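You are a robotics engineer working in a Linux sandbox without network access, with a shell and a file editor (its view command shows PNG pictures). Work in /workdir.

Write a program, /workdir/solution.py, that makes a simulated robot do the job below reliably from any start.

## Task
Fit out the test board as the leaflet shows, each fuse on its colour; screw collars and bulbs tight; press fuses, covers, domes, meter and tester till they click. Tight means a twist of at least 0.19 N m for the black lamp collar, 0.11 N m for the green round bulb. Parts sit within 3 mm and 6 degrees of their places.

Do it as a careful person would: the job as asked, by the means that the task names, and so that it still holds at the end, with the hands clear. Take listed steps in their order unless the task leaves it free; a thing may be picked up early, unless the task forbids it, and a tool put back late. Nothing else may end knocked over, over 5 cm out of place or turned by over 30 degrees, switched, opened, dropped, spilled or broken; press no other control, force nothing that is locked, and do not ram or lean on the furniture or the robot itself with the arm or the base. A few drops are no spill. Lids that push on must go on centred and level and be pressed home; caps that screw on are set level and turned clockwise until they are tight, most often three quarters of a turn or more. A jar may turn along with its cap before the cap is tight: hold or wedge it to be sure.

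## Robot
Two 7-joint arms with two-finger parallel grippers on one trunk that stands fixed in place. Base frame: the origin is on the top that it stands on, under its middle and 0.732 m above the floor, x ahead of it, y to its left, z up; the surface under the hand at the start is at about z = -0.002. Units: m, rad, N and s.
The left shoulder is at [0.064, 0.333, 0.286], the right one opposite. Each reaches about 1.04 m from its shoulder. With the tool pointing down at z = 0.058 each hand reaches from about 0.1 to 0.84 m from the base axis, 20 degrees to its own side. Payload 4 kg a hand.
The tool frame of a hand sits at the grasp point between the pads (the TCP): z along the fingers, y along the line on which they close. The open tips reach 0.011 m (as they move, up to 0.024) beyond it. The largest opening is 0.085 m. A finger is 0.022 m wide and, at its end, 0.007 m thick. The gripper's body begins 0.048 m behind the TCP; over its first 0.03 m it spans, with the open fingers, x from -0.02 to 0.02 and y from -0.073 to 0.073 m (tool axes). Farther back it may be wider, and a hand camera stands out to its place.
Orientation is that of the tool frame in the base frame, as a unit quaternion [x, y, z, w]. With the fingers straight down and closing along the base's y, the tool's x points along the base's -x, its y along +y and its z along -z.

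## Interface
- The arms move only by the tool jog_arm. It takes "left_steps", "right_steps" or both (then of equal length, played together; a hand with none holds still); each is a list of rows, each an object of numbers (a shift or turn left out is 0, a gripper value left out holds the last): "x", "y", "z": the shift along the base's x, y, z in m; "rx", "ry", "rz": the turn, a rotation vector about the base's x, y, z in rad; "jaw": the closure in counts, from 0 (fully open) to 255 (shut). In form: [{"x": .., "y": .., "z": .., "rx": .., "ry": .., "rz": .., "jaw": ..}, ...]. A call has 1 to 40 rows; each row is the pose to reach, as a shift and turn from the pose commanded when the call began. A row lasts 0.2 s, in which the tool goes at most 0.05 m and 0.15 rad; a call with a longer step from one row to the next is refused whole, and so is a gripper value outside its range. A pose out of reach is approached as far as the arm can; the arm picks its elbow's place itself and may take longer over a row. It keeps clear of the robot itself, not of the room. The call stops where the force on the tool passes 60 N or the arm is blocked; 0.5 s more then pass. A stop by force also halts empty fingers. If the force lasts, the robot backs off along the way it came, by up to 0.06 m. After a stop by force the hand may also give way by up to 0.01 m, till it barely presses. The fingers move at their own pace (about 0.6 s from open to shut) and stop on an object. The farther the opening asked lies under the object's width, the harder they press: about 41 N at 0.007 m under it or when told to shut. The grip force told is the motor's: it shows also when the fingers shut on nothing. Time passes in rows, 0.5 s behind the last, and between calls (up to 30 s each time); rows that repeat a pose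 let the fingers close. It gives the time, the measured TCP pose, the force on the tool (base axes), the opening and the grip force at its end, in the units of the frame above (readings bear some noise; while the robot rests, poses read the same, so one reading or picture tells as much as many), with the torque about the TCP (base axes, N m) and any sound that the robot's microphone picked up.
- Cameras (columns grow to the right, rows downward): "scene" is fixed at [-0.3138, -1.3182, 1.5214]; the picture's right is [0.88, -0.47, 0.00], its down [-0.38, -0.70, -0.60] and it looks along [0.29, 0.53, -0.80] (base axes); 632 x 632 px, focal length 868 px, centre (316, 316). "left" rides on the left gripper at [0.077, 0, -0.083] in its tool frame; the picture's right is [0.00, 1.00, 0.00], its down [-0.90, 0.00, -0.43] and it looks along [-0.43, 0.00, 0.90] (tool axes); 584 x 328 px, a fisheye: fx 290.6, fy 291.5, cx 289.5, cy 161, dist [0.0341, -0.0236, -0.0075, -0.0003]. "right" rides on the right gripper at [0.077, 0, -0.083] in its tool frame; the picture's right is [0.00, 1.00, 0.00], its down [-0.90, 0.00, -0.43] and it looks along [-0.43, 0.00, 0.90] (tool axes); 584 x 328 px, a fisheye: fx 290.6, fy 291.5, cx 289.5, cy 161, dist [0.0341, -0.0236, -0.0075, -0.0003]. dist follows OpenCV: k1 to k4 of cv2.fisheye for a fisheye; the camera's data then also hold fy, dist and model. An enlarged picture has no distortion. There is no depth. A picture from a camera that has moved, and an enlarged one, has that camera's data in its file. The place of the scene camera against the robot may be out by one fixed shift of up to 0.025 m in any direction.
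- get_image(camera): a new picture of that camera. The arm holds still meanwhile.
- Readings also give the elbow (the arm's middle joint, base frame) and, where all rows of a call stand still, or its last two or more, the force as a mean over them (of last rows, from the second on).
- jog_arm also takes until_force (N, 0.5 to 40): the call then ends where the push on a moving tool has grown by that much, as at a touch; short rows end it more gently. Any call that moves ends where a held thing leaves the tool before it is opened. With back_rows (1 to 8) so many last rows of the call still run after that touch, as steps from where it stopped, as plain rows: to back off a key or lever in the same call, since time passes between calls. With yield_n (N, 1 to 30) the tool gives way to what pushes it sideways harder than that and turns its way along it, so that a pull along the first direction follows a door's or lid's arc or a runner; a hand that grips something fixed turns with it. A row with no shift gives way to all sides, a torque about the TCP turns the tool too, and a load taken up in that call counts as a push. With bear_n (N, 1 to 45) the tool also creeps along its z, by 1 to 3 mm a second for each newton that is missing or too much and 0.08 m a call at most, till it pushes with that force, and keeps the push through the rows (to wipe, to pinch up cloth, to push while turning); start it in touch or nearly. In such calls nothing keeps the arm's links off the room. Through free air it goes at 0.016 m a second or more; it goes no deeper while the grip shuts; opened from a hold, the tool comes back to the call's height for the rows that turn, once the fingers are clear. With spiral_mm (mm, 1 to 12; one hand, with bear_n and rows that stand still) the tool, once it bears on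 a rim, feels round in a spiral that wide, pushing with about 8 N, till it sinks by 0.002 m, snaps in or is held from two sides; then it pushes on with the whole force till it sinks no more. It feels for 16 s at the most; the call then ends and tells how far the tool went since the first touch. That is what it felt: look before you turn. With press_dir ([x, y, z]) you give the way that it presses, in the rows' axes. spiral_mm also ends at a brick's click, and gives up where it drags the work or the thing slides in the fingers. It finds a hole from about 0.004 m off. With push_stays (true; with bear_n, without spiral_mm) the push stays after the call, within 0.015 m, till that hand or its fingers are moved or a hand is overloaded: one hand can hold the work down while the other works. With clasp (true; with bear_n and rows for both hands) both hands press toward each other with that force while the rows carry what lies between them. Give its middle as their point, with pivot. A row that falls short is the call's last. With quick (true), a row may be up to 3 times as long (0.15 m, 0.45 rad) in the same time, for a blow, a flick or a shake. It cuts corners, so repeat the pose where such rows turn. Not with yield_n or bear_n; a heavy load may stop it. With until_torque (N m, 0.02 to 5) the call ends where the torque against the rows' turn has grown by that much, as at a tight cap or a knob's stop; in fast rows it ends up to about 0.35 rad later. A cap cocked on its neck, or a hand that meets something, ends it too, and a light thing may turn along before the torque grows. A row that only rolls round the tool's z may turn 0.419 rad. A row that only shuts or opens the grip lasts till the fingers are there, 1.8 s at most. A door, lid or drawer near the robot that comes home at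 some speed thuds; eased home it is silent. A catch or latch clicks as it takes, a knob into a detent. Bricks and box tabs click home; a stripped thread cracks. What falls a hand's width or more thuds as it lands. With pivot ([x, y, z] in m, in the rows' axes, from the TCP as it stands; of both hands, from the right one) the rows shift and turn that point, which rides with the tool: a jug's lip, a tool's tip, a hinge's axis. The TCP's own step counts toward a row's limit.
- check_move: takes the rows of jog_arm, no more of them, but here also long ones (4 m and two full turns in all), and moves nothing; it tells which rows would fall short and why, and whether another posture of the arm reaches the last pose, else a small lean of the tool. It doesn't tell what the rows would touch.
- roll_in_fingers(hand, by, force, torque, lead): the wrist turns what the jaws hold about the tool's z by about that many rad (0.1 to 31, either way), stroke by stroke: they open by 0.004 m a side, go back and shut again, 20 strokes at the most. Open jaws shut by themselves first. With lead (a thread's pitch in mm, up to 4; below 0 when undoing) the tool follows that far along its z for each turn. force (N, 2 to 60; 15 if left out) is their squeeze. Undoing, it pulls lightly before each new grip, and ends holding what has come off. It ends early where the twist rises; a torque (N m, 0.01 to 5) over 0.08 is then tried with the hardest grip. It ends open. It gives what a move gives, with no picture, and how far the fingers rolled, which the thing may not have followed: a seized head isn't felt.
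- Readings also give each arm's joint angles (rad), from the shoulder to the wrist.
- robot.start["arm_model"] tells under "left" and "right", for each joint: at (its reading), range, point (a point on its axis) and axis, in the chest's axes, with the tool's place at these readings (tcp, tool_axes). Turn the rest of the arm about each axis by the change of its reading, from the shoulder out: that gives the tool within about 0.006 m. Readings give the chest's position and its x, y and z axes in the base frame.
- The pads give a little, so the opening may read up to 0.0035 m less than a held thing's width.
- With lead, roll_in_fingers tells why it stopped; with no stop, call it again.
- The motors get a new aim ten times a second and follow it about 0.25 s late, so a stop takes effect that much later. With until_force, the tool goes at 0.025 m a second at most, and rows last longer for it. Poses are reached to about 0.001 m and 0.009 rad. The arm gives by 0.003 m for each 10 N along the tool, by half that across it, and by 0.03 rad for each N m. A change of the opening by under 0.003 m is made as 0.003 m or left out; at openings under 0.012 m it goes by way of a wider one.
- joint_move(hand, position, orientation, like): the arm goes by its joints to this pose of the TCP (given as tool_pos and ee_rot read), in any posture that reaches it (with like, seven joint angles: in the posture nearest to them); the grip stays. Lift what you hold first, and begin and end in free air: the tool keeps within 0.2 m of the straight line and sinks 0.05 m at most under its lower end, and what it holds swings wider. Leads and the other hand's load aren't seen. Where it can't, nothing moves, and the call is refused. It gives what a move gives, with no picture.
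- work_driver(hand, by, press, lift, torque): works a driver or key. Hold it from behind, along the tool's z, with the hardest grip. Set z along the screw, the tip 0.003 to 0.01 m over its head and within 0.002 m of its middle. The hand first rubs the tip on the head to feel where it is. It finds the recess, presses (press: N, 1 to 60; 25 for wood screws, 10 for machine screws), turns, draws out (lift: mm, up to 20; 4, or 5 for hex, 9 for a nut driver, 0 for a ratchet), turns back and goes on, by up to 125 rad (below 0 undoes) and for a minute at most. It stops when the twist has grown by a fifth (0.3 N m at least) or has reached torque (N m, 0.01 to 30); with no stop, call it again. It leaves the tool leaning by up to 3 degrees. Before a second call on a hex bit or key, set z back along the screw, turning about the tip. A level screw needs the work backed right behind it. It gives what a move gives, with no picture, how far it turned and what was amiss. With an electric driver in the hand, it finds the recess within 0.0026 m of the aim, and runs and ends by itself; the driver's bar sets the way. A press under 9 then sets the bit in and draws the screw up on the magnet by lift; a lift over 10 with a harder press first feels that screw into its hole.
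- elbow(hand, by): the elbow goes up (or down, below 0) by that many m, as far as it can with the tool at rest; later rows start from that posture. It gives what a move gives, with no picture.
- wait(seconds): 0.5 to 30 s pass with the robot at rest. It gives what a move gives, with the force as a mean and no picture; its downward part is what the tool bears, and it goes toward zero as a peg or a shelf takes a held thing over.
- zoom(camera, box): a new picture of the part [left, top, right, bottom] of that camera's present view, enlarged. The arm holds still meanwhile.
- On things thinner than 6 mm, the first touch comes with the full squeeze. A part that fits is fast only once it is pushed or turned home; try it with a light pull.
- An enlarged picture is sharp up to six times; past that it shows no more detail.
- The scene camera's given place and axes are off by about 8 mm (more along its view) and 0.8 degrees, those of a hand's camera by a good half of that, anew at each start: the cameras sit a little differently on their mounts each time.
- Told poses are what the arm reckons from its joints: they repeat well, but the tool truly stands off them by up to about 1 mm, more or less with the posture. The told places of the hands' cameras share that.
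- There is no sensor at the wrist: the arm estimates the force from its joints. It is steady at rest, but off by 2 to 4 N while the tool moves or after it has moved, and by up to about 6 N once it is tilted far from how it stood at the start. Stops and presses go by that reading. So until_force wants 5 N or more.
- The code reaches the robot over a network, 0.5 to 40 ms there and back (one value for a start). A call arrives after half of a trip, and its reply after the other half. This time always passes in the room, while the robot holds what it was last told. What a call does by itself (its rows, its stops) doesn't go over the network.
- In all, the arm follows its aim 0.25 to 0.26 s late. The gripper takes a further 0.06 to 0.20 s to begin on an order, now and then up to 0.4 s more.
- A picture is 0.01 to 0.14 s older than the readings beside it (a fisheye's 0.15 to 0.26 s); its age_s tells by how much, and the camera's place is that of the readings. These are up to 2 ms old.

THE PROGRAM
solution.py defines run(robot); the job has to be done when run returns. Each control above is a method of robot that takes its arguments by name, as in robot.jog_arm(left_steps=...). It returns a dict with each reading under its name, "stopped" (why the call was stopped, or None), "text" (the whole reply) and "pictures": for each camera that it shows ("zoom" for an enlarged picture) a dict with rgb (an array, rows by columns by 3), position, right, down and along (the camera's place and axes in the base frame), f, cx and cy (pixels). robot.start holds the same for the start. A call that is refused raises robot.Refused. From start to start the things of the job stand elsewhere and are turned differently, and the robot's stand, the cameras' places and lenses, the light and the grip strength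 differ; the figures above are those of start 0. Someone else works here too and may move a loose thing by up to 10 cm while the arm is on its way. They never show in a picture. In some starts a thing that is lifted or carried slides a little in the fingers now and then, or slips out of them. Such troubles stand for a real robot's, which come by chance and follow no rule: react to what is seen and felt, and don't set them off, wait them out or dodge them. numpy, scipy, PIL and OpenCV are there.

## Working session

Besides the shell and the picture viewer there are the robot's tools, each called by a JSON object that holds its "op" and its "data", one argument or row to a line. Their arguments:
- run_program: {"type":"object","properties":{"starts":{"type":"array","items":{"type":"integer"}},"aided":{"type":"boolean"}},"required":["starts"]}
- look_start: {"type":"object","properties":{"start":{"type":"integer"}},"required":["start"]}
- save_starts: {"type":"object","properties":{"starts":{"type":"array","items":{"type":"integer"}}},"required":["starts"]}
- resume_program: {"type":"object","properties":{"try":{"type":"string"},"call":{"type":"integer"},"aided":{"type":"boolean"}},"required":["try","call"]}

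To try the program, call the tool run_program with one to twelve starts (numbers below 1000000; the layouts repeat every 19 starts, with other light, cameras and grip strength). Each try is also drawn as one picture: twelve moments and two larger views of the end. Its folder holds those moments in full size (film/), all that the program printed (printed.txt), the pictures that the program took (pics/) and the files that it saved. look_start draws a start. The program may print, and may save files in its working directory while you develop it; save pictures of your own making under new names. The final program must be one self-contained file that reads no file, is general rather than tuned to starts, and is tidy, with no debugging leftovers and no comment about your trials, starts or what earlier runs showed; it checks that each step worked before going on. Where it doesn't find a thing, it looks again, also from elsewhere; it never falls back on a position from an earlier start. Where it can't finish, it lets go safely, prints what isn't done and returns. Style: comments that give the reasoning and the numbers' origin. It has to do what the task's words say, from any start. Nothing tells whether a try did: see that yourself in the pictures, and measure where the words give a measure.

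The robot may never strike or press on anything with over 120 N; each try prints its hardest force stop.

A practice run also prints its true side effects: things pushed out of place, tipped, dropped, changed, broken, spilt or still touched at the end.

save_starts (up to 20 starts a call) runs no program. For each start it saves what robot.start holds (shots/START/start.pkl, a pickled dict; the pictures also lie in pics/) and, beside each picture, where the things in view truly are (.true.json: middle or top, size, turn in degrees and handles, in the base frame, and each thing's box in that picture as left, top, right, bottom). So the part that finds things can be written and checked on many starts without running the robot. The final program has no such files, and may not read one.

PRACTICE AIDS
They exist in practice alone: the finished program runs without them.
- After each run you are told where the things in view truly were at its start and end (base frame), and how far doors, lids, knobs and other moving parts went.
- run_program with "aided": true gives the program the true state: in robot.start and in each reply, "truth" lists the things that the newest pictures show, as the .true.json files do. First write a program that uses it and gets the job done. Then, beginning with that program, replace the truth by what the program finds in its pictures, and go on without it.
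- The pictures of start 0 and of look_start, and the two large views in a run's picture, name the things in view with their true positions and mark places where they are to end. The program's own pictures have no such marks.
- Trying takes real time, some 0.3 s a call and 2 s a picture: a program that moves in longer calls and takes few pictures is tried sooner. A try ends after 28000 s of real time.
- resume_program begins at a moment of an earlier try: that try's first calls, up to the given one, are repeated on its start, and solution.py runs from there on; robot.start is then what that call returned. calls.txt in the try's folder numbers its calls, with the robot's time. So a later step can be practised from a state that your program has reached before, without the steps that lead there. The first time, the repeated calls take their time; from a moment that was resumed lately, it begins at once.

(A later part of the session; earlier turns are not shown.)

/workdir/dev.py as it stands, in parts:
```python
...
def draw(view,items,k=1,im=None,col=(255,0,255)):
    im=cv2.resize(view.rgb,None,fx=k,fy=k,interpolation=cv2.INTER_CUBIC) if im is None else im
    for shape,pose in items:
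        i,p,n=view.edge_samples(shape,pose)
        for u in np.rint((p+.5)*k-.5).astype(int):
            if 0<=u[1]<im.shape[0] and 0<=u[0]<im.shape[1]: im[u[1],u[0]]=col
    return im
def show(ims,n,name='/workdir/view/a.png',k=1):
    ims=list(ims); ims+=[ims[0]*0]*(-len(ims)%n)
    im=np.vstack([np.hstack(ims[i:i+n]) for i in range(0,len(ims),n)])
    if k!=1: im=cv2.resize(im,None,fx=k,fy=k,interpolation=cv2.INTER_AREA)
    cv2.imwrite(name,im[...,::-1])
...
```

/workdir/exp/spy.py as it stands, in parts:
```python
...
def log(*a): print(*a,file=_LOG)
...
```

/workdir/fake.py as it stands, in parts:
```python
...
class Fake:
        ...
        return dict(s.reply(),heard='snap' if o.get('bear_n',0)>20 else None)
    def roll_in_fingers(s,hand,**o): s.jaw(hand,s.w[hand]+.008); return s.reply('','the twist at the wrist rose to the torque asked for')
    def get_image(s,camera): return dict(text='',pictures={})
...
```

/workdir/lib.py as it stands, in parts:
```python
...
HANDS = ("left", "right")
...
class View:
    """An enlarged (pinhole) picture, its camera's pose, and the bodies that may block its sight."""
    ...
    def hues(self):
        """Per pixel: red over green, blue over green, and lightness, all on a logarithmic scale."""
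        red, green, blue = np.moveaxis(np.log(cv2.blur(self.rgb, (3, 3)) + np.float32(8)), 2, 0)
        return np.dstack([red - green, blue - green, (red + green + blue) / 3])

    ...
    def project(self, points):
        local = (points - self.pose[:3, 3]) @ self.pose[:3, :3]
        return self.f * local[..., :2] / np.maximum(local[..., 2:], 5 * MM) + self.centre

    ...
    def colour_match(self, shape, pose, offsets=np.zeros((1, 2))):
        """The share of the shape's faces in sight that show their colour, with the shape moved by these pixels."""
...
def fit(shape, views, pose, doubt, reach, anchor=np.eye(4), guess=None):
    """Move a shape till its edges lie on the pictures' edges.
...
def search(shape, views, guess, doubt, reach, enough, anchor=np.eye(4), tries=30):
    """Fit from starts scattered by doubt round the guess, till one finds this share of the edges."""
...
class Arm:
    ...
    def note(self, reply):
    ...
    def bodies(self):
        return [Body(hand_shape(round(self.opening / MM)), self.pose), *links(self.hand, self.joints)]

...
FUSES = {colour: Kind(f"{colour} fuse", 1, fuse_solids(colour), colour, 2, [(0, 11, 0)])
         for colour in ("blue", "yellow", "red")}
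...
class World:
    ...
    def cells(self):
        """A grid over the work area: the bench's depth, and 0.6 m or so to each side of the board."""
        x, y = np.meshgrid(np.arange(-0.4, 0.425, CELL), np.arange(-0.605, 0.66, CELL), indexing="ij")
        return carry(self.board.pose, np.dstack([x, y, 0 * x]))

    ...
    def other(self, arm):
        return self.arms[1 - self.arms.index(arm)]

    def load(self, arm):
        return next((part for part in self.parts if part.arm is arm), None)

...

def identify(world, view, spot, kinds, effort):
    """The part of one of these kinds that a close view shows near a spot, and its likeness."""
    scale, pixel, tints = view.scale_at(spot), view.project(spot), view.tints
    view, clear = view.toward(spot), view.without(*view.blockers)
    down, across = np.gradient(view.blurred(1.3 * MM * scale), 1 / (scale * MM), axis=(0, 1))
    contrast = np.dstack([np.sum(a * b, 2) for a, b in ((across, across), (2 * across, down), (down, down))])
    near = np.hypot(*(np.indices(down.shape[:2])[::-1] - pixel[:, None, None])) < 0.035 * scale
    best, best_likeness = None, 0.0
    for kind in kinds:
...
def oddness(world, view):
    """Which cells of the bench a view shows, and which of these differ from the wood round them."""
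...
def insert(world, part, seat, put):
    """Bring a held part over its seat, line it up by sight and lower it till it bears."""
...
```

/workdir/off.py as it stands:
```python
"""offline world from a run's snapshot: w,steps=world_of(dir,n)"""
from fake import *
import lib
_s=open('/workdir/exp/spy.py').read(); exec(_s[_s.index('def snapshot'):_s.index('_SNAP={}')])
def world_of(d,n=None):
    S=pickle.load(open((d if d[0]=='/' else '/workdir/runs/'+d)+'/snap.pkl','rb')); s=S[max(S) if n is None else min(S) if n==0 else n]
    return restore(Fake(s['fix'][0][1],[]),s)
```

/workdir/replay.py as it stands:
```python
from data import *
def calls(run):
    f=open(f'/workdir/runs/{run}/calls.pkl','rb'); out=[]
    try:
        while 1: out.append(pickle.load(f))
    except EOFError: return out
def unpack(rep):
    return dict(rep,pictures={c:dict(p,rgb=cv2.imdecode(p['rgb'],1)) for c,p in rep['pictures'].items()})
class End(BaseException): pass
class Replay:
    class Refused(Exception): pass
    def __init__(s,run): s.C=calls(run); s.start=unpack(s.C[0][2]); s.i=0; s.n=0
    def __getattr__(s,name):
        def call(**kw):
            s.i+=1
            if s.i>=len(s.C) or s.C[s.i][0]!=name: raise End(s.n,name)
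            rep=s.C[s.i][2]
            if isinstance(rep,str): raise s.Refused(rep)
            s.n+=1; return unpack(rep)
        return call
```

{"op": "run_program", "data": {
  "starts": [4,7,5]
}}

```text
start 4: the program ran to its end; ended at 1200 s after 609 calls; force stops 0; side effects: none; picture: runs/017_start4/film.png
truly, at the start (base frame, m): porcelain tumbler switch middle [0.544, 0.317, 0.014], turned -158.0 degrees; porcelain lamp holder middle [0.542, -0.497, 0.009], turned 91.0 degrees; porcelain tumbler switch middle [0.471, 0.079, 0.014], turned -83.0 degrees; porcelain lamp holder middle [0.44, -0.49, 0.009], turned -54.0 degrees; red cartridge fuse middle [0.39, 0.36, 0.005], turned 146.0 degrees; yellow cartridge fuse middle [0.465, 0.148, 0.005], turned 107.0 degrees; blue cartridge fuse middle [0.208, 0.212, 0.005], turned -14.0 degrees; porcelain fuse cover middle [0.235, 0.107, 0.01], turned -136.0 degrees; porcelain fuse cover middle [0.307, 0.198, 0.01], turned 73.0 degrees; porcelain fuse cover middle [0.015, 0.153, 0.01], turned 132.0 degrees; brown switch dome middle [0.455, 0.236, 0.007], turned -97.0 degrees; brown switch dome middle [0.43, -0.633, 0.007], turned -149.0 degrees; square volt meter middle [0.537, -0.286, 0.01], turned 147.0 degrees; orange socket tester middle [0.16, -0.405, 0.016], turned -61.0 degrees; black lamp collar middle [0.485, -0.182, 0.009], turned -39.0 degrees; black lamp collar middle [0.528, -0.644, 0.009], turned -61.0 degrees
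truly, at the end (base frame, m): porcelain tumbler switch middle [0.319, -0.292, 0.038], turned 104.0 degrees; porcelain lamp holder middle [0.4, -0.183, 0.033], turned 137.0 degrees; porcelain tumbler switch middle [0.298, -0.208, 0.038], turned -76.0 degrees; porcelain lamp holder middle [0.42, -0.266, 0.033], turned -25.0 degrees; red cartridge fuse middle [0.25, -0.012, 0.031], turned 104.0 degrees; yellow cartridge fuse middle [0.263, -0.069, 0.031], turned 104.0 degrees; blue cartridge fuse middle [0.278, -0.125, 0.031], turned -76.0 degrees; porcelain fuse cover middle [0.25, -0.012, 0.034], turned -76.0 degrees; porcelain fuse cover middle [0.264, -0.069, 0.034], turned 104.0 degrees; porcelain fuse cover middle [0.278, -0.125, 0.034], turned -76.0 degrees; brown switch dome middle [0.299, -0.208, 0.031], turned -141.0 degrees; brown switch dome middle [0.319, -0.292, 0.031], turned -134.0 degrees; square volt meter middle [0.354, -0.002, 0.029], turned -76.0 degrees; orange socket tester middle [0.376, -0.084, 0.038], turned -76.0 degrees; black lamp collar middle [0.4, -0.183, 0.033], turned 24.0 degrees; black lamp collar middle [0.42, -0.267, 0.033], turned -12.0 degrees
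Trying again: the fuse cover did not click
Trying again: the fuse cover did not click
The board is fitted out.

start 7: the program ran to its end; ended at 8 s after 2 calls; force stops 0; side effects: none; picture: runs/017_start7/film.png
truly, at the start (base frame, m): porcelain tumbler switch middle [0.467, 0.412, 0.018], turned -59.0 degrees; porcelain lamp holder middle [0.546, -0.603, 0.013], turned -5.0 degrees; porcelain tumbler switch middle [0.558, 0.109, 0.018], turned -127.0 degrees; porcelain lamp holder middle [0.133, -0.225, 0.013], turned -93.0 degrees; red cartridge fuse middle [0.169, 0.253, 0.009], turned -38.0 degrees; yellow cartridge fuse middle [0.34, 0.188, 0.009], turned -74.0 degrees; blue cartridge fuse middle [0.18, 0.181, 0.009], turned 118.0 degrees; porcelain fuse cover middle [0.556, 0.336, 0.013], turned -142.0 degrees; porcelain fuse cover middle [0.551, 0.236, 0.013], turned 31.0 degrees; porcelain fuse cover middle [0.449, 0.204, 0.013], turned 10.0 degrees; brown switch dome middle [0.302, 0.332, 0.01], turned -73.0 degrees; brown switch dome middle [0.616, -0.511, 0.01], turned -106.0 degrees; square volt meter middle [0.4, 0.305, 0.014], turned 157.0 degrees; orange socket tester middle [0.492, -0.466, 0.019], turned -151.0 degrees; black lamp collar middle [0.503, -0.157, 0.012], turned 164.0 degrees; black lamp collar middle [0.42, -0.468, 0.012], turned -85.0 degrees
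truly, at the end (base frame, m): porcelain tumbler switch middle [0.467, 0.412, 0.018], turned -59.0 degrees; porcelain lamp holder middle [0.546, -0.603, 0.013], turned -5.0 degrees; porcelain tumbler switch middle [0.558, 0.109, 0.018], turned -127.0 degrees; porcelain lamp holder middle [0.133, -0.225, 0.013], turned -93.0 degrees; red cartridge fuse middle [0.169, 0.253, 0.009], turned -38.0 degrees; yellow cartridge fuse middle [0.34, 0.188, 0.009], turned -74.0 degrees; blue cartridge fuse middle [0.18, 0.181, 0.009], turned 118.0 degrees; porcelain fuse cover middle [0.556, 0.336, 0.013], turned -142.0 degrees; porcelain fuse cover middle [0.551, 0.236, 0.013], turned 31.0 degrees; porcelain fuse cover middle [0.449, 0.204, 0.013], turned 10.0 degrees; brown switch dome middle [0.302, 0.332, 0.01], turned -73.0 degrees; brown switch dome middle [0.616, -0.511, 0.01], turned -106.0 degrees; square volt meter middle [0.4, 0.305, 0.014], turned 157.0 degrees; orange socket tester middle [0.492, -0.466, 0.019], turned -151.0 degrees; black lamp collar middle [0.503, -0.157, 0.012], turned 164.0 degrees; black lamp collar middle [0.42, -0.468, 0.012], turned -85.0 degrees
Giving up: the board is nowhere to be seen
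CRASH

start 5: the program ran to its end; ended at 3087 s after 1464 calls; force stops 0; side effects: none; picture: runs/017_start5/film.png
truly, at the start (base frame, m): porcelain tumbler switch middle [0.551, 0.163, 0.015], turned 2.0 degrees; porcelain lamp holder middle [0.244, -0.341, 0.01], turned -27.0 degrees; porcelain tumbler switch middle [0.535, 0.294, 0.015], turned 52.0 degrees; porcelain lamp holder middle [0.264, -0.465, 0.01], turned 94.0 degrees; red cartridge fuse middle [0.454, 0.389, 0.005], turned 56.0 degrees; yellow cartridge fuse middle [0.292, 0.47, 0.005], turned -175.0 degrees; blue cartridge fuse middle [0.186, 0.195, 0.005], turned 143.0 degrees; porcelain fuse cover middle [0.351, 0.407, 0.01], turned -30.0 degrees; porcelain fuse cover middle [0.176, 0.337, 0.01], turned -31.0 degrees; porcelain fuse cover middle [0.63, 0.39, 0.01], turned 100.0 degrees; brown switch dome middle [0.574, 0.49, 0.007], turned 53.0 degrees; brown switch dome middle [0.363, -0.301, 0.007], turned 149.0 degrees; square volt meter middle [0.508, 0.093, 0.011], turned 87.0 degrees; orange socket tester middle [0.183, -0.039, 0.016], turned -92.0 degrees; black lamp collar middle [0.525, -0.404, 0.009], turned -151.0 degrees; black lamp collar middle [0.132, -0.139, 0.009], turned -107.0 degrees
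truly, at the end (base frame, m): porcelain tumbler switch middle [0.551, 0.163, 0.015], turned 2.0 degrees; porcelain lamp holder middle [0.244, -0.341, 0.01], turned -27.0 degrees; porcelain tumbler switch middle [0.535, 0.294, 0.015], turned 52.0 degrees; porcelain lamp holder middle [0.264, -0.465, 0.01], turned 94.0 degrees; red cartridge fuse middle [0.454, 0.389, 0.005], turned 56.0 degrees; yellow cartridge fuse middle [0.315, 0.155, 0.031], turned 77.0 degrees; blue cartridge fuse middle [0.302, 0.099, 0.031], turned 77.0 degrees; porcelain fuse cover middle [0.351, 0.407, 0.01], turned -30.0 degrees; porcelain fuse cover middle [0.176, 0.337, 0.01], turned -31.0 degrees; porcelain fuse cover middle [0.63, 0.39, 0.01], turned 100.0 degrees; brown switch dome middle [0.574, 0.49, 0.007], turned 53.0 degrees; brown switch dome middle [0.363, -0.301, 0.007], turned 149.0 degrees; square volt meter middle [0.508, 0.093, 0.011], turned 87.0 degrees; orange socket tester middle [0.183, -0.039, 0.016], turned -92.0 degrees; black lamp collar middle [0.525, -0.404, 0.009], turned -151.0 degrees; black lamp collar middle [0.132, -0.139, 0.009], turned -107.0 degrees
Trying again: no clear way there
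Trying again: no red fuse can be got at
Trying again: no red fuse can be got at
Trying again: no red fuse can be got at
Trying again: no red fuse can be got at
Trying again: no red fuse can be got at
Trying again: no red fuse can be got at
Trying again: no red fuse can be got at
Trying again: no red fuse can be got at
Trying again: no red fuse can be got at
Trying again: no red fuse can be got at
Trying again: no red fuse can be got at
Trying again: no red fuse can be got at
Trying again: no red fuse can be got at
Trying again: no red fuse can be got at
Trying again: no red fuse can be got at
Trying again: no red fuse can be got at
Trying again: no red fuse can be got at
Trying again: no red fuse can be got at
Trying again: no red fuse can be got at
Giving up: too many tries at the red fuse
Not done: red fuse, fuse cover, fuse cover, fuse cover, switch, switch, switch dome, switch dome, meter, tester, lamp holder, lamp holder, lamp collar, lamp collar, bulb, bulb
```

```bash
cd /workdir; ls -l --time-style=full-iso runs/017_*/log.txt runs/017_*/calls.pkl | awk '{print $5,$7,$9}'; cat runs/017_start7/log.txt | cut -c1-200 | tail -22; grep -E "hunt|GONE|FOUND|CHECK|==|SETB|fixture|calib|pads|^board" runs/017_start5/log.txt | cut -c1-130 | head -60
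```

```text
122178519 02:30:22.852190871 runs/017_start4/calls.pkl
67467 02:30:22.852190871 runs/017_start4/log.txt
536109505 03:30:02.291301933 runs/017_start5/calls.pkl
172271 03:30:02.291301933 runs/017_start5/log.txt
1221179 02:01:31.073512984 runs/017_start7/calls.pkl
687 02:01:33.116376839 runs/017_start7/log.txt
  #1 4.3 joint_move r {} [ 434.9 -488.   382.5] F [1.1, 1.1, 0.7] Tz -0.15 w 85.2 0.1 
  #2 8.4 joint_move r {} [  59.5 -700.3  405.4] F [-0.6, 0.8, -0.9] Tz -0.15 w 85.2 0.1 
Traceback (most recent call last):
  File "solution.py", line 1686, in run
    try: _run(Spy(robot))
         ~~~~^^^^^^^^^^^^
  File "solution.py", line 1633, in run
    park(world, arm)
    ~~~~^^^^^^^^^^^^
  File "solution.py", line 1002, in park
    swing_to(world, arm, arm.park_joints, arm.park_pose)
    ~~~~~~~~^^^^^^^^^^^^^^^^^^^^^^^^^^^^^^^^^^^^^^^^^^^^
  File "solution.py", line 997, in swing_to
    raise Setback("no clear way there")
<run_path>.Setback: no clear way there

cpu 2.1794612690000004
calibrate left 0.78
calibrate left 0.83
calibrate left 0.81
pads 0.85 [  5.07   0.22 -15.76   6.42  -1.09   1.13   0.17  -5.26  15.24  -5.46  -6.48  -2.27] 3.913663952392096
board [344.67  53.98  -4.09] -13.054433157955893
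calibrate right 0.88
calibrate right 0.88
calibrate right 0.85
pads 0.88 [-1.26 -1.25  8.91  4.45  2.36  5.6   0.73  0.23 -0.64  0.63 -0.96 -0.15] 1.781023461913008
board [345.44  54.04  -4.74] -13.063193434630401
fixture 0.79 [  47.77 -263.53   -0.26    0.03   -0.03   -0.34]
fixture 0.64 [ 243.64 -110.7     1.09    0.23    0.04    2.67]
fixture 0.92 [445.28   0.     0.01   0.    -0.    -1.4 ]
hunt 0 [ 24. 299.   0.] ['blue fuse', 'yellow fuse', 'red fuse', 'fuse cover', 'switch', 'switch dome', 'meter', 'tester', 'lamp h
FOUND fuse cover [176.43 337.2   10.77] 0 False
FOUND meter [506.9   91.8   11.16] 0 False
FOUND switch dome [573.94 489.26   7.72] 0 False
FOUND fuse cover [630.32 388.17  10.82] 0 False
FOUND fuse cover [351.59 406.4   10.85] 0 False
FOUND switch [550.   161.6   14.84] 0 False
FOUND switch [534.9  292.55  14.89] 0 False
FOUND yellow fuse [292.24 470.06   6.02] 0 False
FOUND blue fuse [185.12 195.72   6.04] 0 False
hunt 1 [ -32. -249.    0.] ['red fuse', 'switch dome', 'tester', 'lamp holder', 'lamp collar', 'bulb']
hunt 2 [ 108. -397.    0.] ['red fuse', 'switch dome', 'tester', 'lamp holder', 'lamp collar', 'bulb']
FOUND tester [185.6  -38.33  16.74] 9 False
FOUND lamp collar [ 133.66 -137.88    9.53] 0 False
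FOUND switch dome [ 364.36 -301.76    7.9 ] 0 False
FOUND bulb [ 469.2  -211.03   14.14] 77 False
FOUND lamp collar [ 525.89 -405.52    9.75] 0 False
FOUND bulb [ 377.63 -410.64   14.16] 77 False
FOUND lamp holder [ 264.26 -464.56   10.29] 0 False
FOUND lamp holder [ 245.28 -341.17   10.27] 0 False
hunt 3 [-44.  -1.   0.] ['red fuse']
hunt 4 [ 16. -81.   0.] ['red fuse']
hunt 5 [-292.  511.    0.] ['red fuse']
hunt 6 [16. 79.  0.] ['red fuse']
hunt 7 [-308. -493.    0.] ['red fuse']
CHECKPOINT 110 cpu 76
hunt 0 [ 24. 299.   0.] ['red fuse']
hunt 1 [ -32. -249.    0.] ['red fuse']
hunt 2 [ 108. -397.    0.] ['red fuse']
hunt 3 [-44.  -5.   0.] ['red fuse']
hunt 4 [36. 55.  0.] ['red fuse']
hunt 5 [-288.  507.    0.] ['red fuse']
hunt 6 [  4. -93.   0.] ['red fuse']
hunt 7 [-308. -485.    0.] ['red fuse']
== blue fuse right lean 0 cost 0.04 0.26 to [-52.  34.]
SETBACK no clear way there
hunt 0 [-188.  103.    0.] ['red fuse']
hunt 1 [-92.  75.   0.] ['red fuse']
hunt 2 [-112.  175.    0.] ['red fuse']
hunt 3 [-188.  103.    0.] ['red fuse']
hunt 4 [-220.  199.    0.] ['red fuse']
hunt 5 [-96.  63.   0.] ['red fuse']
hunt 6 [-112.  -37.    0.] ['red fuse']
hunt 7 [-112.  175.    0.] ['red fuse']
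== yellow fuse left lean 0 cost 0.45 0.17 to [-52.  92.]
CHECKPOINT 261 cpu 217
hunt 0 [-144.  395.    0.] ['red fuse']
```

View /workdir/runs/017_start4/film.png

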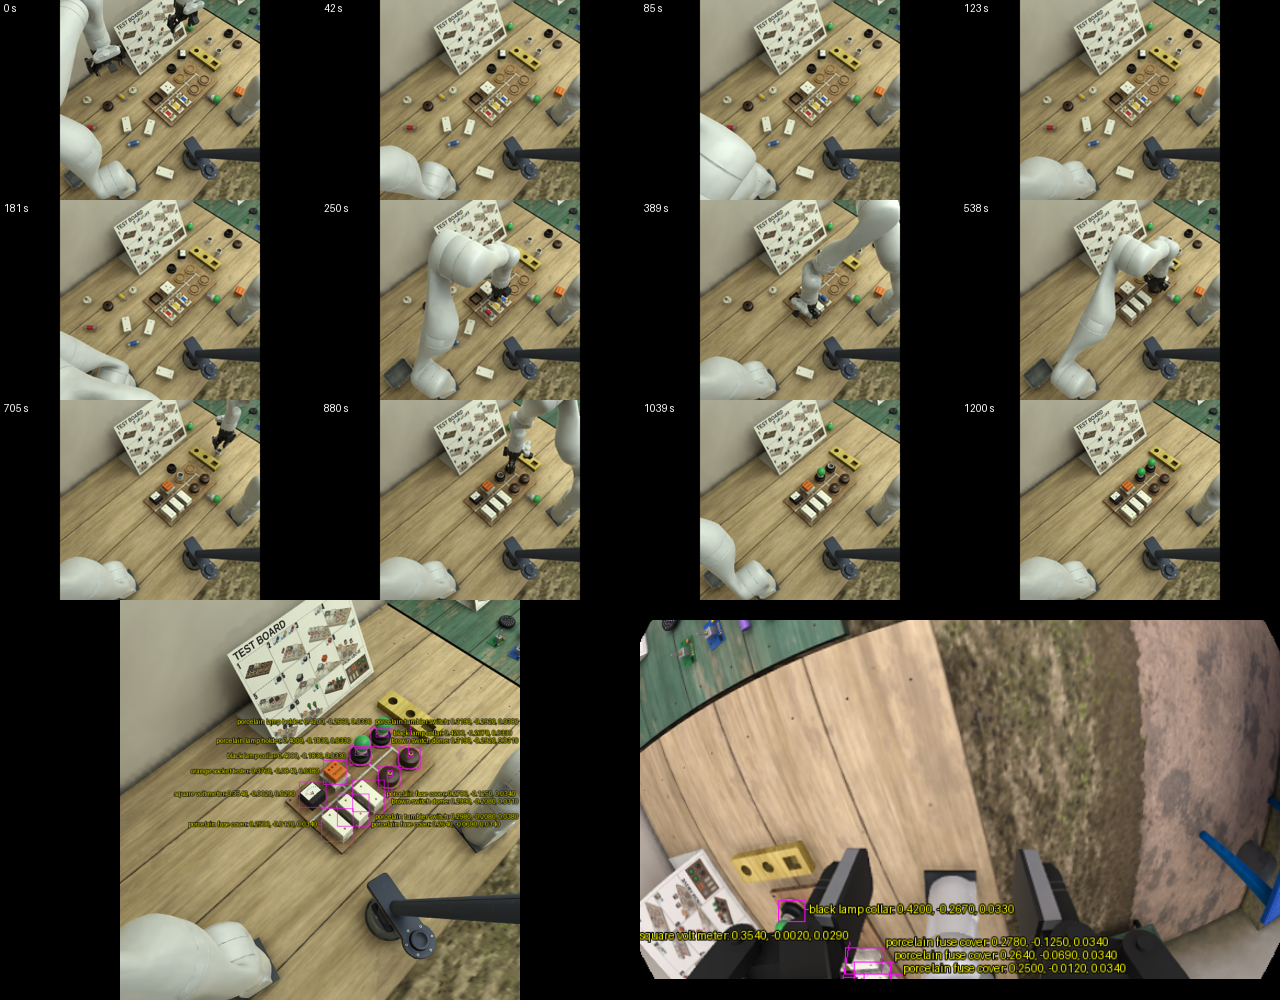

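```bash
cd /workdir && cat > brief.py <<'EOF'
"""brief.py RUN...: one line per move from log.txt"""
import sys,re,glob
for d in sorted(sum((glob.glob('/workdir/runs/'+a) for a in sys.argv[1:]),[])):
    out=[];cur=d.split('/')[-1]+':';n=0
    for l in open(d+'/log.txt'):
        t=l.split(); 
        if not t: continue
        if t[0][0]=='#' and t[0]!='#':
            n=t[0]
            if 'heard' in l: cur+=' <%s@%s>'%(re.search(r'heard: ?([^|\n]*)',l)[1].strip(),(re.search(r"bear_n': (\d+)",l) or [0,'-'])[1])
            if 'roll_in' in l: cur+=' roll%s%s'%(re.search(r'rolled: ?([-\d.]+)',l)[1],'T' if 'torque asked' in l else '')
        elif t[0]=='#': cur+=' REF'
        elif t[0]=='==': out.append(cur); cur='%s %s'%(n,re.sub(r' +',' ',l[3:].strip()).replace(' lean','').replace('cost ','').replace('left','L').replace('right','R'))
        elif t[0] in('settle','inspect') or t[0]=='board' and l[0]==' ': cur+=' %s%d'%(t[0][0],float(t[1])*100)
        elif t[0]=='in': cur+=' h%d'%(float(t[2])*100)
        elif t[0]=='lowered': cur+=' z'+l.strip().rstrip(']').split()[-1]
        elif t[0]=='hunt': cur+=' H'
        elif t[0]=='FOUND': cur+=' +%s'%(l.split('[')[0].split()[-1][:3])+last+('*' if 'True' in l else '')
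        elif t[0]=='identify': last=l.split('[')[0].split()[-1][2:]; cur+='.' if float('0.'+last)<.6 else ''
        elif t[0] in('GONE','SETBACK','Traceback','cpu','NOTE'): cur+=' !'+l.strip()[:110]
    print('\n'.join(out+[cur]))
EOF
python3 brief.py 017_start4; awk '/== bulb/{c++} c==2' runs/017_start4/log.txt | grep -v zoom | sed 's/ [a-z]* joints allow[^|]*//' | cut -c1-230 | sed -n 12,45p
```

```text
017_start4: H +col9 +bul76. +cov0 +cov99 +dom81 +cov91. +swi8 +swi83. +fus75 +fus75.... H +met95 +tes88 +col88 +bul91. +dom68. +hol75 +hol79.................. H...... H........................... H......... H............. H......... +fus81.........
#108 red fuse L 0 0.09 0.26 to [-52. 150.] s90 s90 h90 b93 h90 b95 z6.69 <snap@22> b92 i91
#127 yellow fuse L 0 0.64 0.39 to [-52. 92.] s90 s90 h87 b93 h89 b95 z7.26 <snap@22> b92 i90
#146 blue fuse R 0 1.12 0.3 to [-52. 34.]...... s91 s89 h85 b92 h87 b93 z7.32 <snap@22> b91 i90
#173 fuse cover R 0 0.14 0.17 to [-52. 34.] s99 s96 h88 b93 h92 b92 z-0.1 !SETBACK the fuse cover did not click
#193 fuse cover R 0 0 0.16 to [-52. 92.] h91 b91 h92 b90 z1.53 <snap@22> b92 i95
#203 fuse cover R 0 1.05 0.11 to [-52. 34.]...... s80 s81 h82 b89 h93 b86 z-0.47 !SETBACK the fuse cover did not click
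#225 fuse cover R 0 0 0.13 to [-52. 150.] h84 b77 h94 b77 z15.53 h95 b80 z1.16 <snap@22> b83 i92
#238 fuse cover L 18 4.04 1.44 to [-52. 34.]... s100 s100 h93 b91 h95 b89 z0.28 <snap@22> b89 i84
#266 switch L 0 0.09 0.59 to [-52. -52.]...... s83 s84 h85 b83 h92 b80 z1.16 b83 i79
#285 switch L 0 0.07 0.78 to [ -52. -138.]... s84 s87 h88 b80 h90 b84 z0.34 b82 i74
#307 switch dome L 0 0.01 0.31 to [-52. -52.] s84 s88 h86 b82 h88 b78 z1.33 <snap@34> b82 i93
#330 switch dome R 0 0.71 0.48 to [ -52. -138.] s87 s91 h88 b80 h87 b79 z2. <snap@34> b78 i91
#353 meter R 0 0.46 0.24 to [ 52. 135.] s90 s91 h100 b90 h97 b87 z15.51 h93 b86 z1.41 <snap@34> b89 i99
#376 tester L -27 2.31 1.49 to [52. 50.]......... s87 s90 h99 b79 h89 b75 z10.95 h89 b76 z5.59 <snap@22> b78 i91
#406 lamp holder R 0 0.71 0.14 to [ 52. -52.]... s80 s84 h80 b87 h83 b79 z-0.72 b86 i82
#428 lamp holder R 0 0.1 0.15 to [ 52. -138.]... s80 s85 h78 b80 h84 b77 z2.54 h81 b76 z-0.64 b77 i81
#449 lamp collar R 0 0.13 0.01 to [ 52. -52.]... s90 s87 h88 b84 h86 b80 z-0.36 roll12.008 roll0.192T b80 i82
#468 lamp collar R 0 0.01 0.01 to [ 52. -138.] s92 s89 h90 b79 h86 b77 z0.38 roll12.008 roll0.192T b71 i83
#486 bulb L -76 1.35 0.12 to None... s91 s91 h82
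#508 bulb L 54 1.33 2.84 to [ 52. -52.]... s85 s90 h96 b70 h96 b71 z2.99 b82 b80 roll8.936T b79 i98
#538 bulb R 76 2.59 0.06 to None.................. s91 s90 h96
#566 bulb L 36 2.9 2.27 to [ 52. -138.]............ s69 s96 h90 b85 h93 b79 z3.27 b81 b78 roll8.779T b75 i97 !cpu 127.51325326700001
  #518 956.6 jog_arm l {'rows': 2, 'dz': 0.0} [439.5 182.7  28.8] F [-0.1, -2.5, 1.3] Tz 0.07 w 44.0 41.7 
  #519 958.4 jog_arm l {'rows': 5, 'dz': 70.0} [439.4 182.9  98.6] F [0.6, -2.4, -0.1] Tz 0.06 w 44.0 41.7 
  #520 960.1 joint_move l {} [439.4 183.6 148.8] F [0.9, -3.2, 1.2] Tz -0.26 w 44.0 41.5 
  #521 963.6 joint_move l {} [495.1  80.7 123.4] F [0.2, -1.5, 1.0] Tz 0.0 w 44.0 42.0 
  #522 966.8 joint_move l {} [ 393.4 -174.3  157.8] F [-0.4, -3.3, 0.4] Tz 0.1 w 44.0 41.7 
  in hand 0.96 [ 0.83  0.2  -0.28  3.09 20.44  2.01]
  board 0.7 [-0.15  0.72 -1.73]
  #524 968.2 jog_arm l {'rows': 4, 'dz': -43.3} [ 393.7 -173.   114.7] F [-1.0, -2.4, 1.7] Tz 0.2 w 44.0 41.3 
  in hand 0.96 [ 0.68  0.09 -0.34  3.92 20.29  2.06]
  board 0.71 [-0.26  1.17 -1.78]
  #526 970.3 jog_arm l {'until_force': 8.0, 'rows': 8, 'dz': -29.3} [ 393.6 -172.9   90.4] F [-0.3, -2.7, -0.3] Tz 0.18 w 44.0 41.8 stopped in row 7 (left hand): touch
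  lowered [ 0.24 -0.03  2.99]
  #527 971.4 jog_arm l {'rows': 2, 'dz': 0.0} [ 393.6 -172.9   90.5] F [0.2, -2.6, 0.6] Tz -0.04 w 54.8 0.1 
  #528 972.9 jog_arm l {'rows': 5, 'dz': 70.0} [ 393.5 -173.   160.7] F [1.0, -4.4, 1.3] Tz -0.03 w 54.8 0.0 
  #529 974.2 joint_move l {} [ 395.5 -171.6  211.1] F [-0.8, -2.8, 1.4] Tz 0.07 w 54.8 0.0 
  #530 979.8 joint_move l {} [ 399.5 -183.3  160.3] F [0.5, -0.2, 0.2] Tz -0.18 w 54.8 0.0 
  #531 980.7 jog_arm l {'rows': 2, 'dz': 0.0} [ 399.6 -183.4  160.4] F [0.6, -0.2, 0.1] Tz -0.18 w 54.8 0.0 
  board 0.82 [ 0.35  0.17 -0.23]
  #533 983.6 jog_arm l {'until_force': 8.0, 'rows': 11, 'dz': -40.1} [ 398.8 -183.5  120.8] F [1.1, -2.1, 0.3] Tz 0.01 w 54.8 0.1 
  board 0.8 [ 0.37  0.27 -0.07]
  #535 986.0 jog_arm l {'until_force': 8.0, 'rows': 9, 'dz': -30.3} [ 399.3 -183.4   90.1] F [0.4, -2.0, 1.2] Tz -0.11 w 54.8 0.1 
  #536 1030.7 roll_in_fingers l {'by': 12, 'force': 20, 'torque': 0.165, 'lead': 2} [ 399.2 -183.1   86.4] F [0.6, -1.6, 0.6] Tz -0.06 w 65.2 0.0 fingers rolled: 8.936 | strokes: 5 | stopped: the twist at the wrist rose to the tor
  #537 1032.2 jog_arm l {'rows': 5, 'dz': 70.0} [ 398.7 -183.1  156.4] F [0.4, -2.0, 1.6] Tz -0.11 w 65.2 0.1 
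  board 0.79 [-0.01  0.51 -0.72]
  inspect 0.98 [ -0.63  -0.99  -3.95 -14.16   6.37   1.18]
CHECKPOINT 538 cpu 115
```

```bash
cd /workdir && grep -B1 "identify" runs/017_start5/log.txt | grep -B1 -E "\[ ?4[3-7].\.[0-9 ]+ +(3[6-9]|40)" | head -12; python3 - <<'EOF'
from replay import *
c=calls('017_start7')[0][2]; print({k:c[k] for k in c if 'tool_pos' in k or 'angles' in k or 'rot' in k})
for s in range(19):
    c=pickle.load(open(f'shots/{s}/start.pkl','rb')); print(s,c['left_tool_pos'],c['right_tool_pos'],end=';')
EOF
```

```text
  #44 zoom l
  identify 0 red fuse 0.41 [451.56 387.87  13.26]
--
  #69 zoom r
  identify 0 red fuse 0.43 [451.76 381.74  13.26]
  identify 1 red fuse 0.42 [451.76 381.74  13.26]
  identify 2 red fuse 0.28 [451.76 381.74  13.26]
--
  #80 zoom r
  identify 0 red fuse 0.45 [453.92 382.43  13.26]
  identify 1 red fuse 0.44 [453.92 382.43  13.26]
  identify 2 red fuse 0.23 [453.92 382.43  13.26]
{'left_tool_pos': [0.5314, 0.5372, 0.2585], 'left_ee_rot': [0.001, 1.0, 0.001, 0.001], 'left_joint angles': [0.061, 0.62, 0.862, 1.332, -0.464, 1.395, -2.354], 'right_tool_pos': [0.3757, -0.0198, 0.3552], 'right_ee_rot': [0.0, 1.0, 0.0, 0.0], 'right_joint angles': [0.785, 0.311, 0.016, 1.328, -0.005, 1.501, 2.372]}
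0 [0.3763, -0.0085, 0.3491] [0.0616, -0.6754, 0.3577];1 [0.4752, 0.5274, 0.248] [0.3711, 0.0596, 0.2265];2 [0.3968, 0.2314, 0.3166] [0.3628, -0.0993, 0.3445];3 [0.4593, -0.032, 0.359] [0.4456, -0.5013, 0.2584];4 [0.4299, 0.1623, 0.3139] [0.4937, -0.2255, 0.2848];5 [0.4785, 0.4048, 0.2499] [0.448, -0.1043, 0.2603];6 [0.3752, 0.0218, 0.2774] [0.4062, -0.3599, 0.293];7 [0.5314, 0.5372, 0.2585] [0.3757, -0.0198, 0.3552];8 [0.5403, 0.0554, 0.3241] [0.4301, -0.3325, 0.2668];9 [0.4868, 0.2417, 0.274] [0.4325, -0.1562, 0.2721];10 [0.3745, -0.0364, 0.2647] [0.4298, -0.4562, 0.3546];11 [0.4581, -0.0433, 0.3599] [0.1862, -0.6568, 0.3231];12 [0.437, 0.1426, 0.3268] [0.3725, -0.2698, 0.3511];13 [0.437, 0.3229, 0.2957] [0.3715, -0.0568, 0.3076];14 [0.4863, 0.2417, 0.2947] [0.4259, -0.1719, 0.2825];15 [0.3734, -0.0478, 0.2512] [0.4967, -0.5972, 0.2673];16 [0.534, 0.4505, 0.2489] [0.3743, -0.0346, 0.2844];17 [0.4599, -0.0023, 0.3595] [0.4153, -0.5226, 0.3221];18 [0.5422, 0.0284, 0.2964] [0.2379, -0.7712, 0.266];
```

```bash
cd /workdir && cat >> off.py <<'EOF'
class Run:
    """views of a recorded run, with the hand as blocker"""
    def __init__(s,d,upto=9999):
        s.d=d; s.C=[]; f=open(f'/workdir/runs/{d}/calls.pkl','rb')
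        try:
            while len(s.C)<=upto:
                c=pickle.load(f)
                if not isinstance(c[2],str): s.C.append(c)
        except EOFError: pass
        s.w,s.steps=world_of(d,0)
    def arm(s,i,h):
        while h+'_tool_pos' not in s.C[i][2]: i-=1
        for a in s.w.arms: a.note(s.C[i][2])
        return s.w.arms[HANDS.index(h)]
    def view(s,i):
        a=s.arm(i,s.C[i][1]['camera'])
        return View(unpack(s.C[i][2])['pictures']['zoom'],a.mount_error,a.bodies()+s.w.other(a).bodies()+s.w.fixtures)
EOF
cat > exp/t5.py <<'EOF'
import sys; sys.path.insert(0,'/workdir')
from off import *
R=Run('017_start5',60); v=R.view(44); spot=np.array([.45156,.38787,.01326])
p,l=identify(R.w,v,spot,[FUSES['red']],0); print(l,v.colour_match(p.shape,p.pose),fit(p.shape,[v],p.pose,[.001]*6,.001)[1]); u=v.project(p.middle).astype(int); print(v.hues[u[1],u[0]],v.rgb[u[1],u[0]])
ims=[draw(v,[(p.shape,p.pose)])]
R=Run('017_start4',160)
import re
L=open('runs/017_start4/log.txt').read()
ids=[int(x) for x in re.findall(r'joint_move[^\n]*\n  #(\d+) zoom',L)]; print(ids[:24])
for i in ids[8],ids[12],ids[20]:
    v=R.view(i); v.blockers+=R.w.parts; seen,odd=oddness(R.w,v); im=v.rgb.copy()
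    for u in v.project(R.w.cells[odd]).astype(int): im[u[1],u[0]]=(255,0,255)
    ims.append(im)
show(ims,4,k=.8)
EOF
python3 exp/t5.py; awk '/^hunt 2/,/^hunt 4/' runs/017_start4/log.txt | grep -E "identify 0|hunt" | cut -c1-90
```

```text
hunt 2 [  0. -29.   0.] ['red fuse']
  identify 0 None 0.0 [ 694.82 -417.03   13.09]
  identify 0 None 0.0 [616.38  57.61  13.09]
hunt 3 [  16. -129.    0.] ['red fuse']
  identify 0 None 0.0 [608.03  75.91  13.09]
  identify 0 fuse cover 0.55 [ 364.79 -355.37   13.09]
  identify 0 fuse cover 0.14 [ 694.9  -416.58   13.09]
  identify 0 fuse cover 0.2 [291.05 148.36  13.09]
  identify 0 fuse cover 0.5 [ 403.25 -349.77   13.09]
  identify 0 None 0.0 [ 575.95 -179.19   13.09]
  identify 0 None 0.0 [550.69 -93.82  13.09]
  identify 0 None 0.0 [ 562.85 -142.6    13.09]
  identify 0 yellow fuse 0.19 [ 512.07 -322.65   13.09]
hunt 4 [-284.  519.    0.] ['red fuse']Traceback (most recent call last):
  File "/workdir/exp/t5.py", line 3, in <module>
    R=Run('017_start5',60); v=R.view(44); spot=np.array([.45156,.38787,.01326])
                              ~~~~~~^^^^
  File "/workdir/off.py", line 24, in view
    return View(unpack(s.C[i][2])['pictures']['zoom'],a.mount_error,a.bodies()+s.w.other(a).bodies()+s.w.fixtures)
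                ^^^^^^
NameError: name 'unpack' is not defined
```

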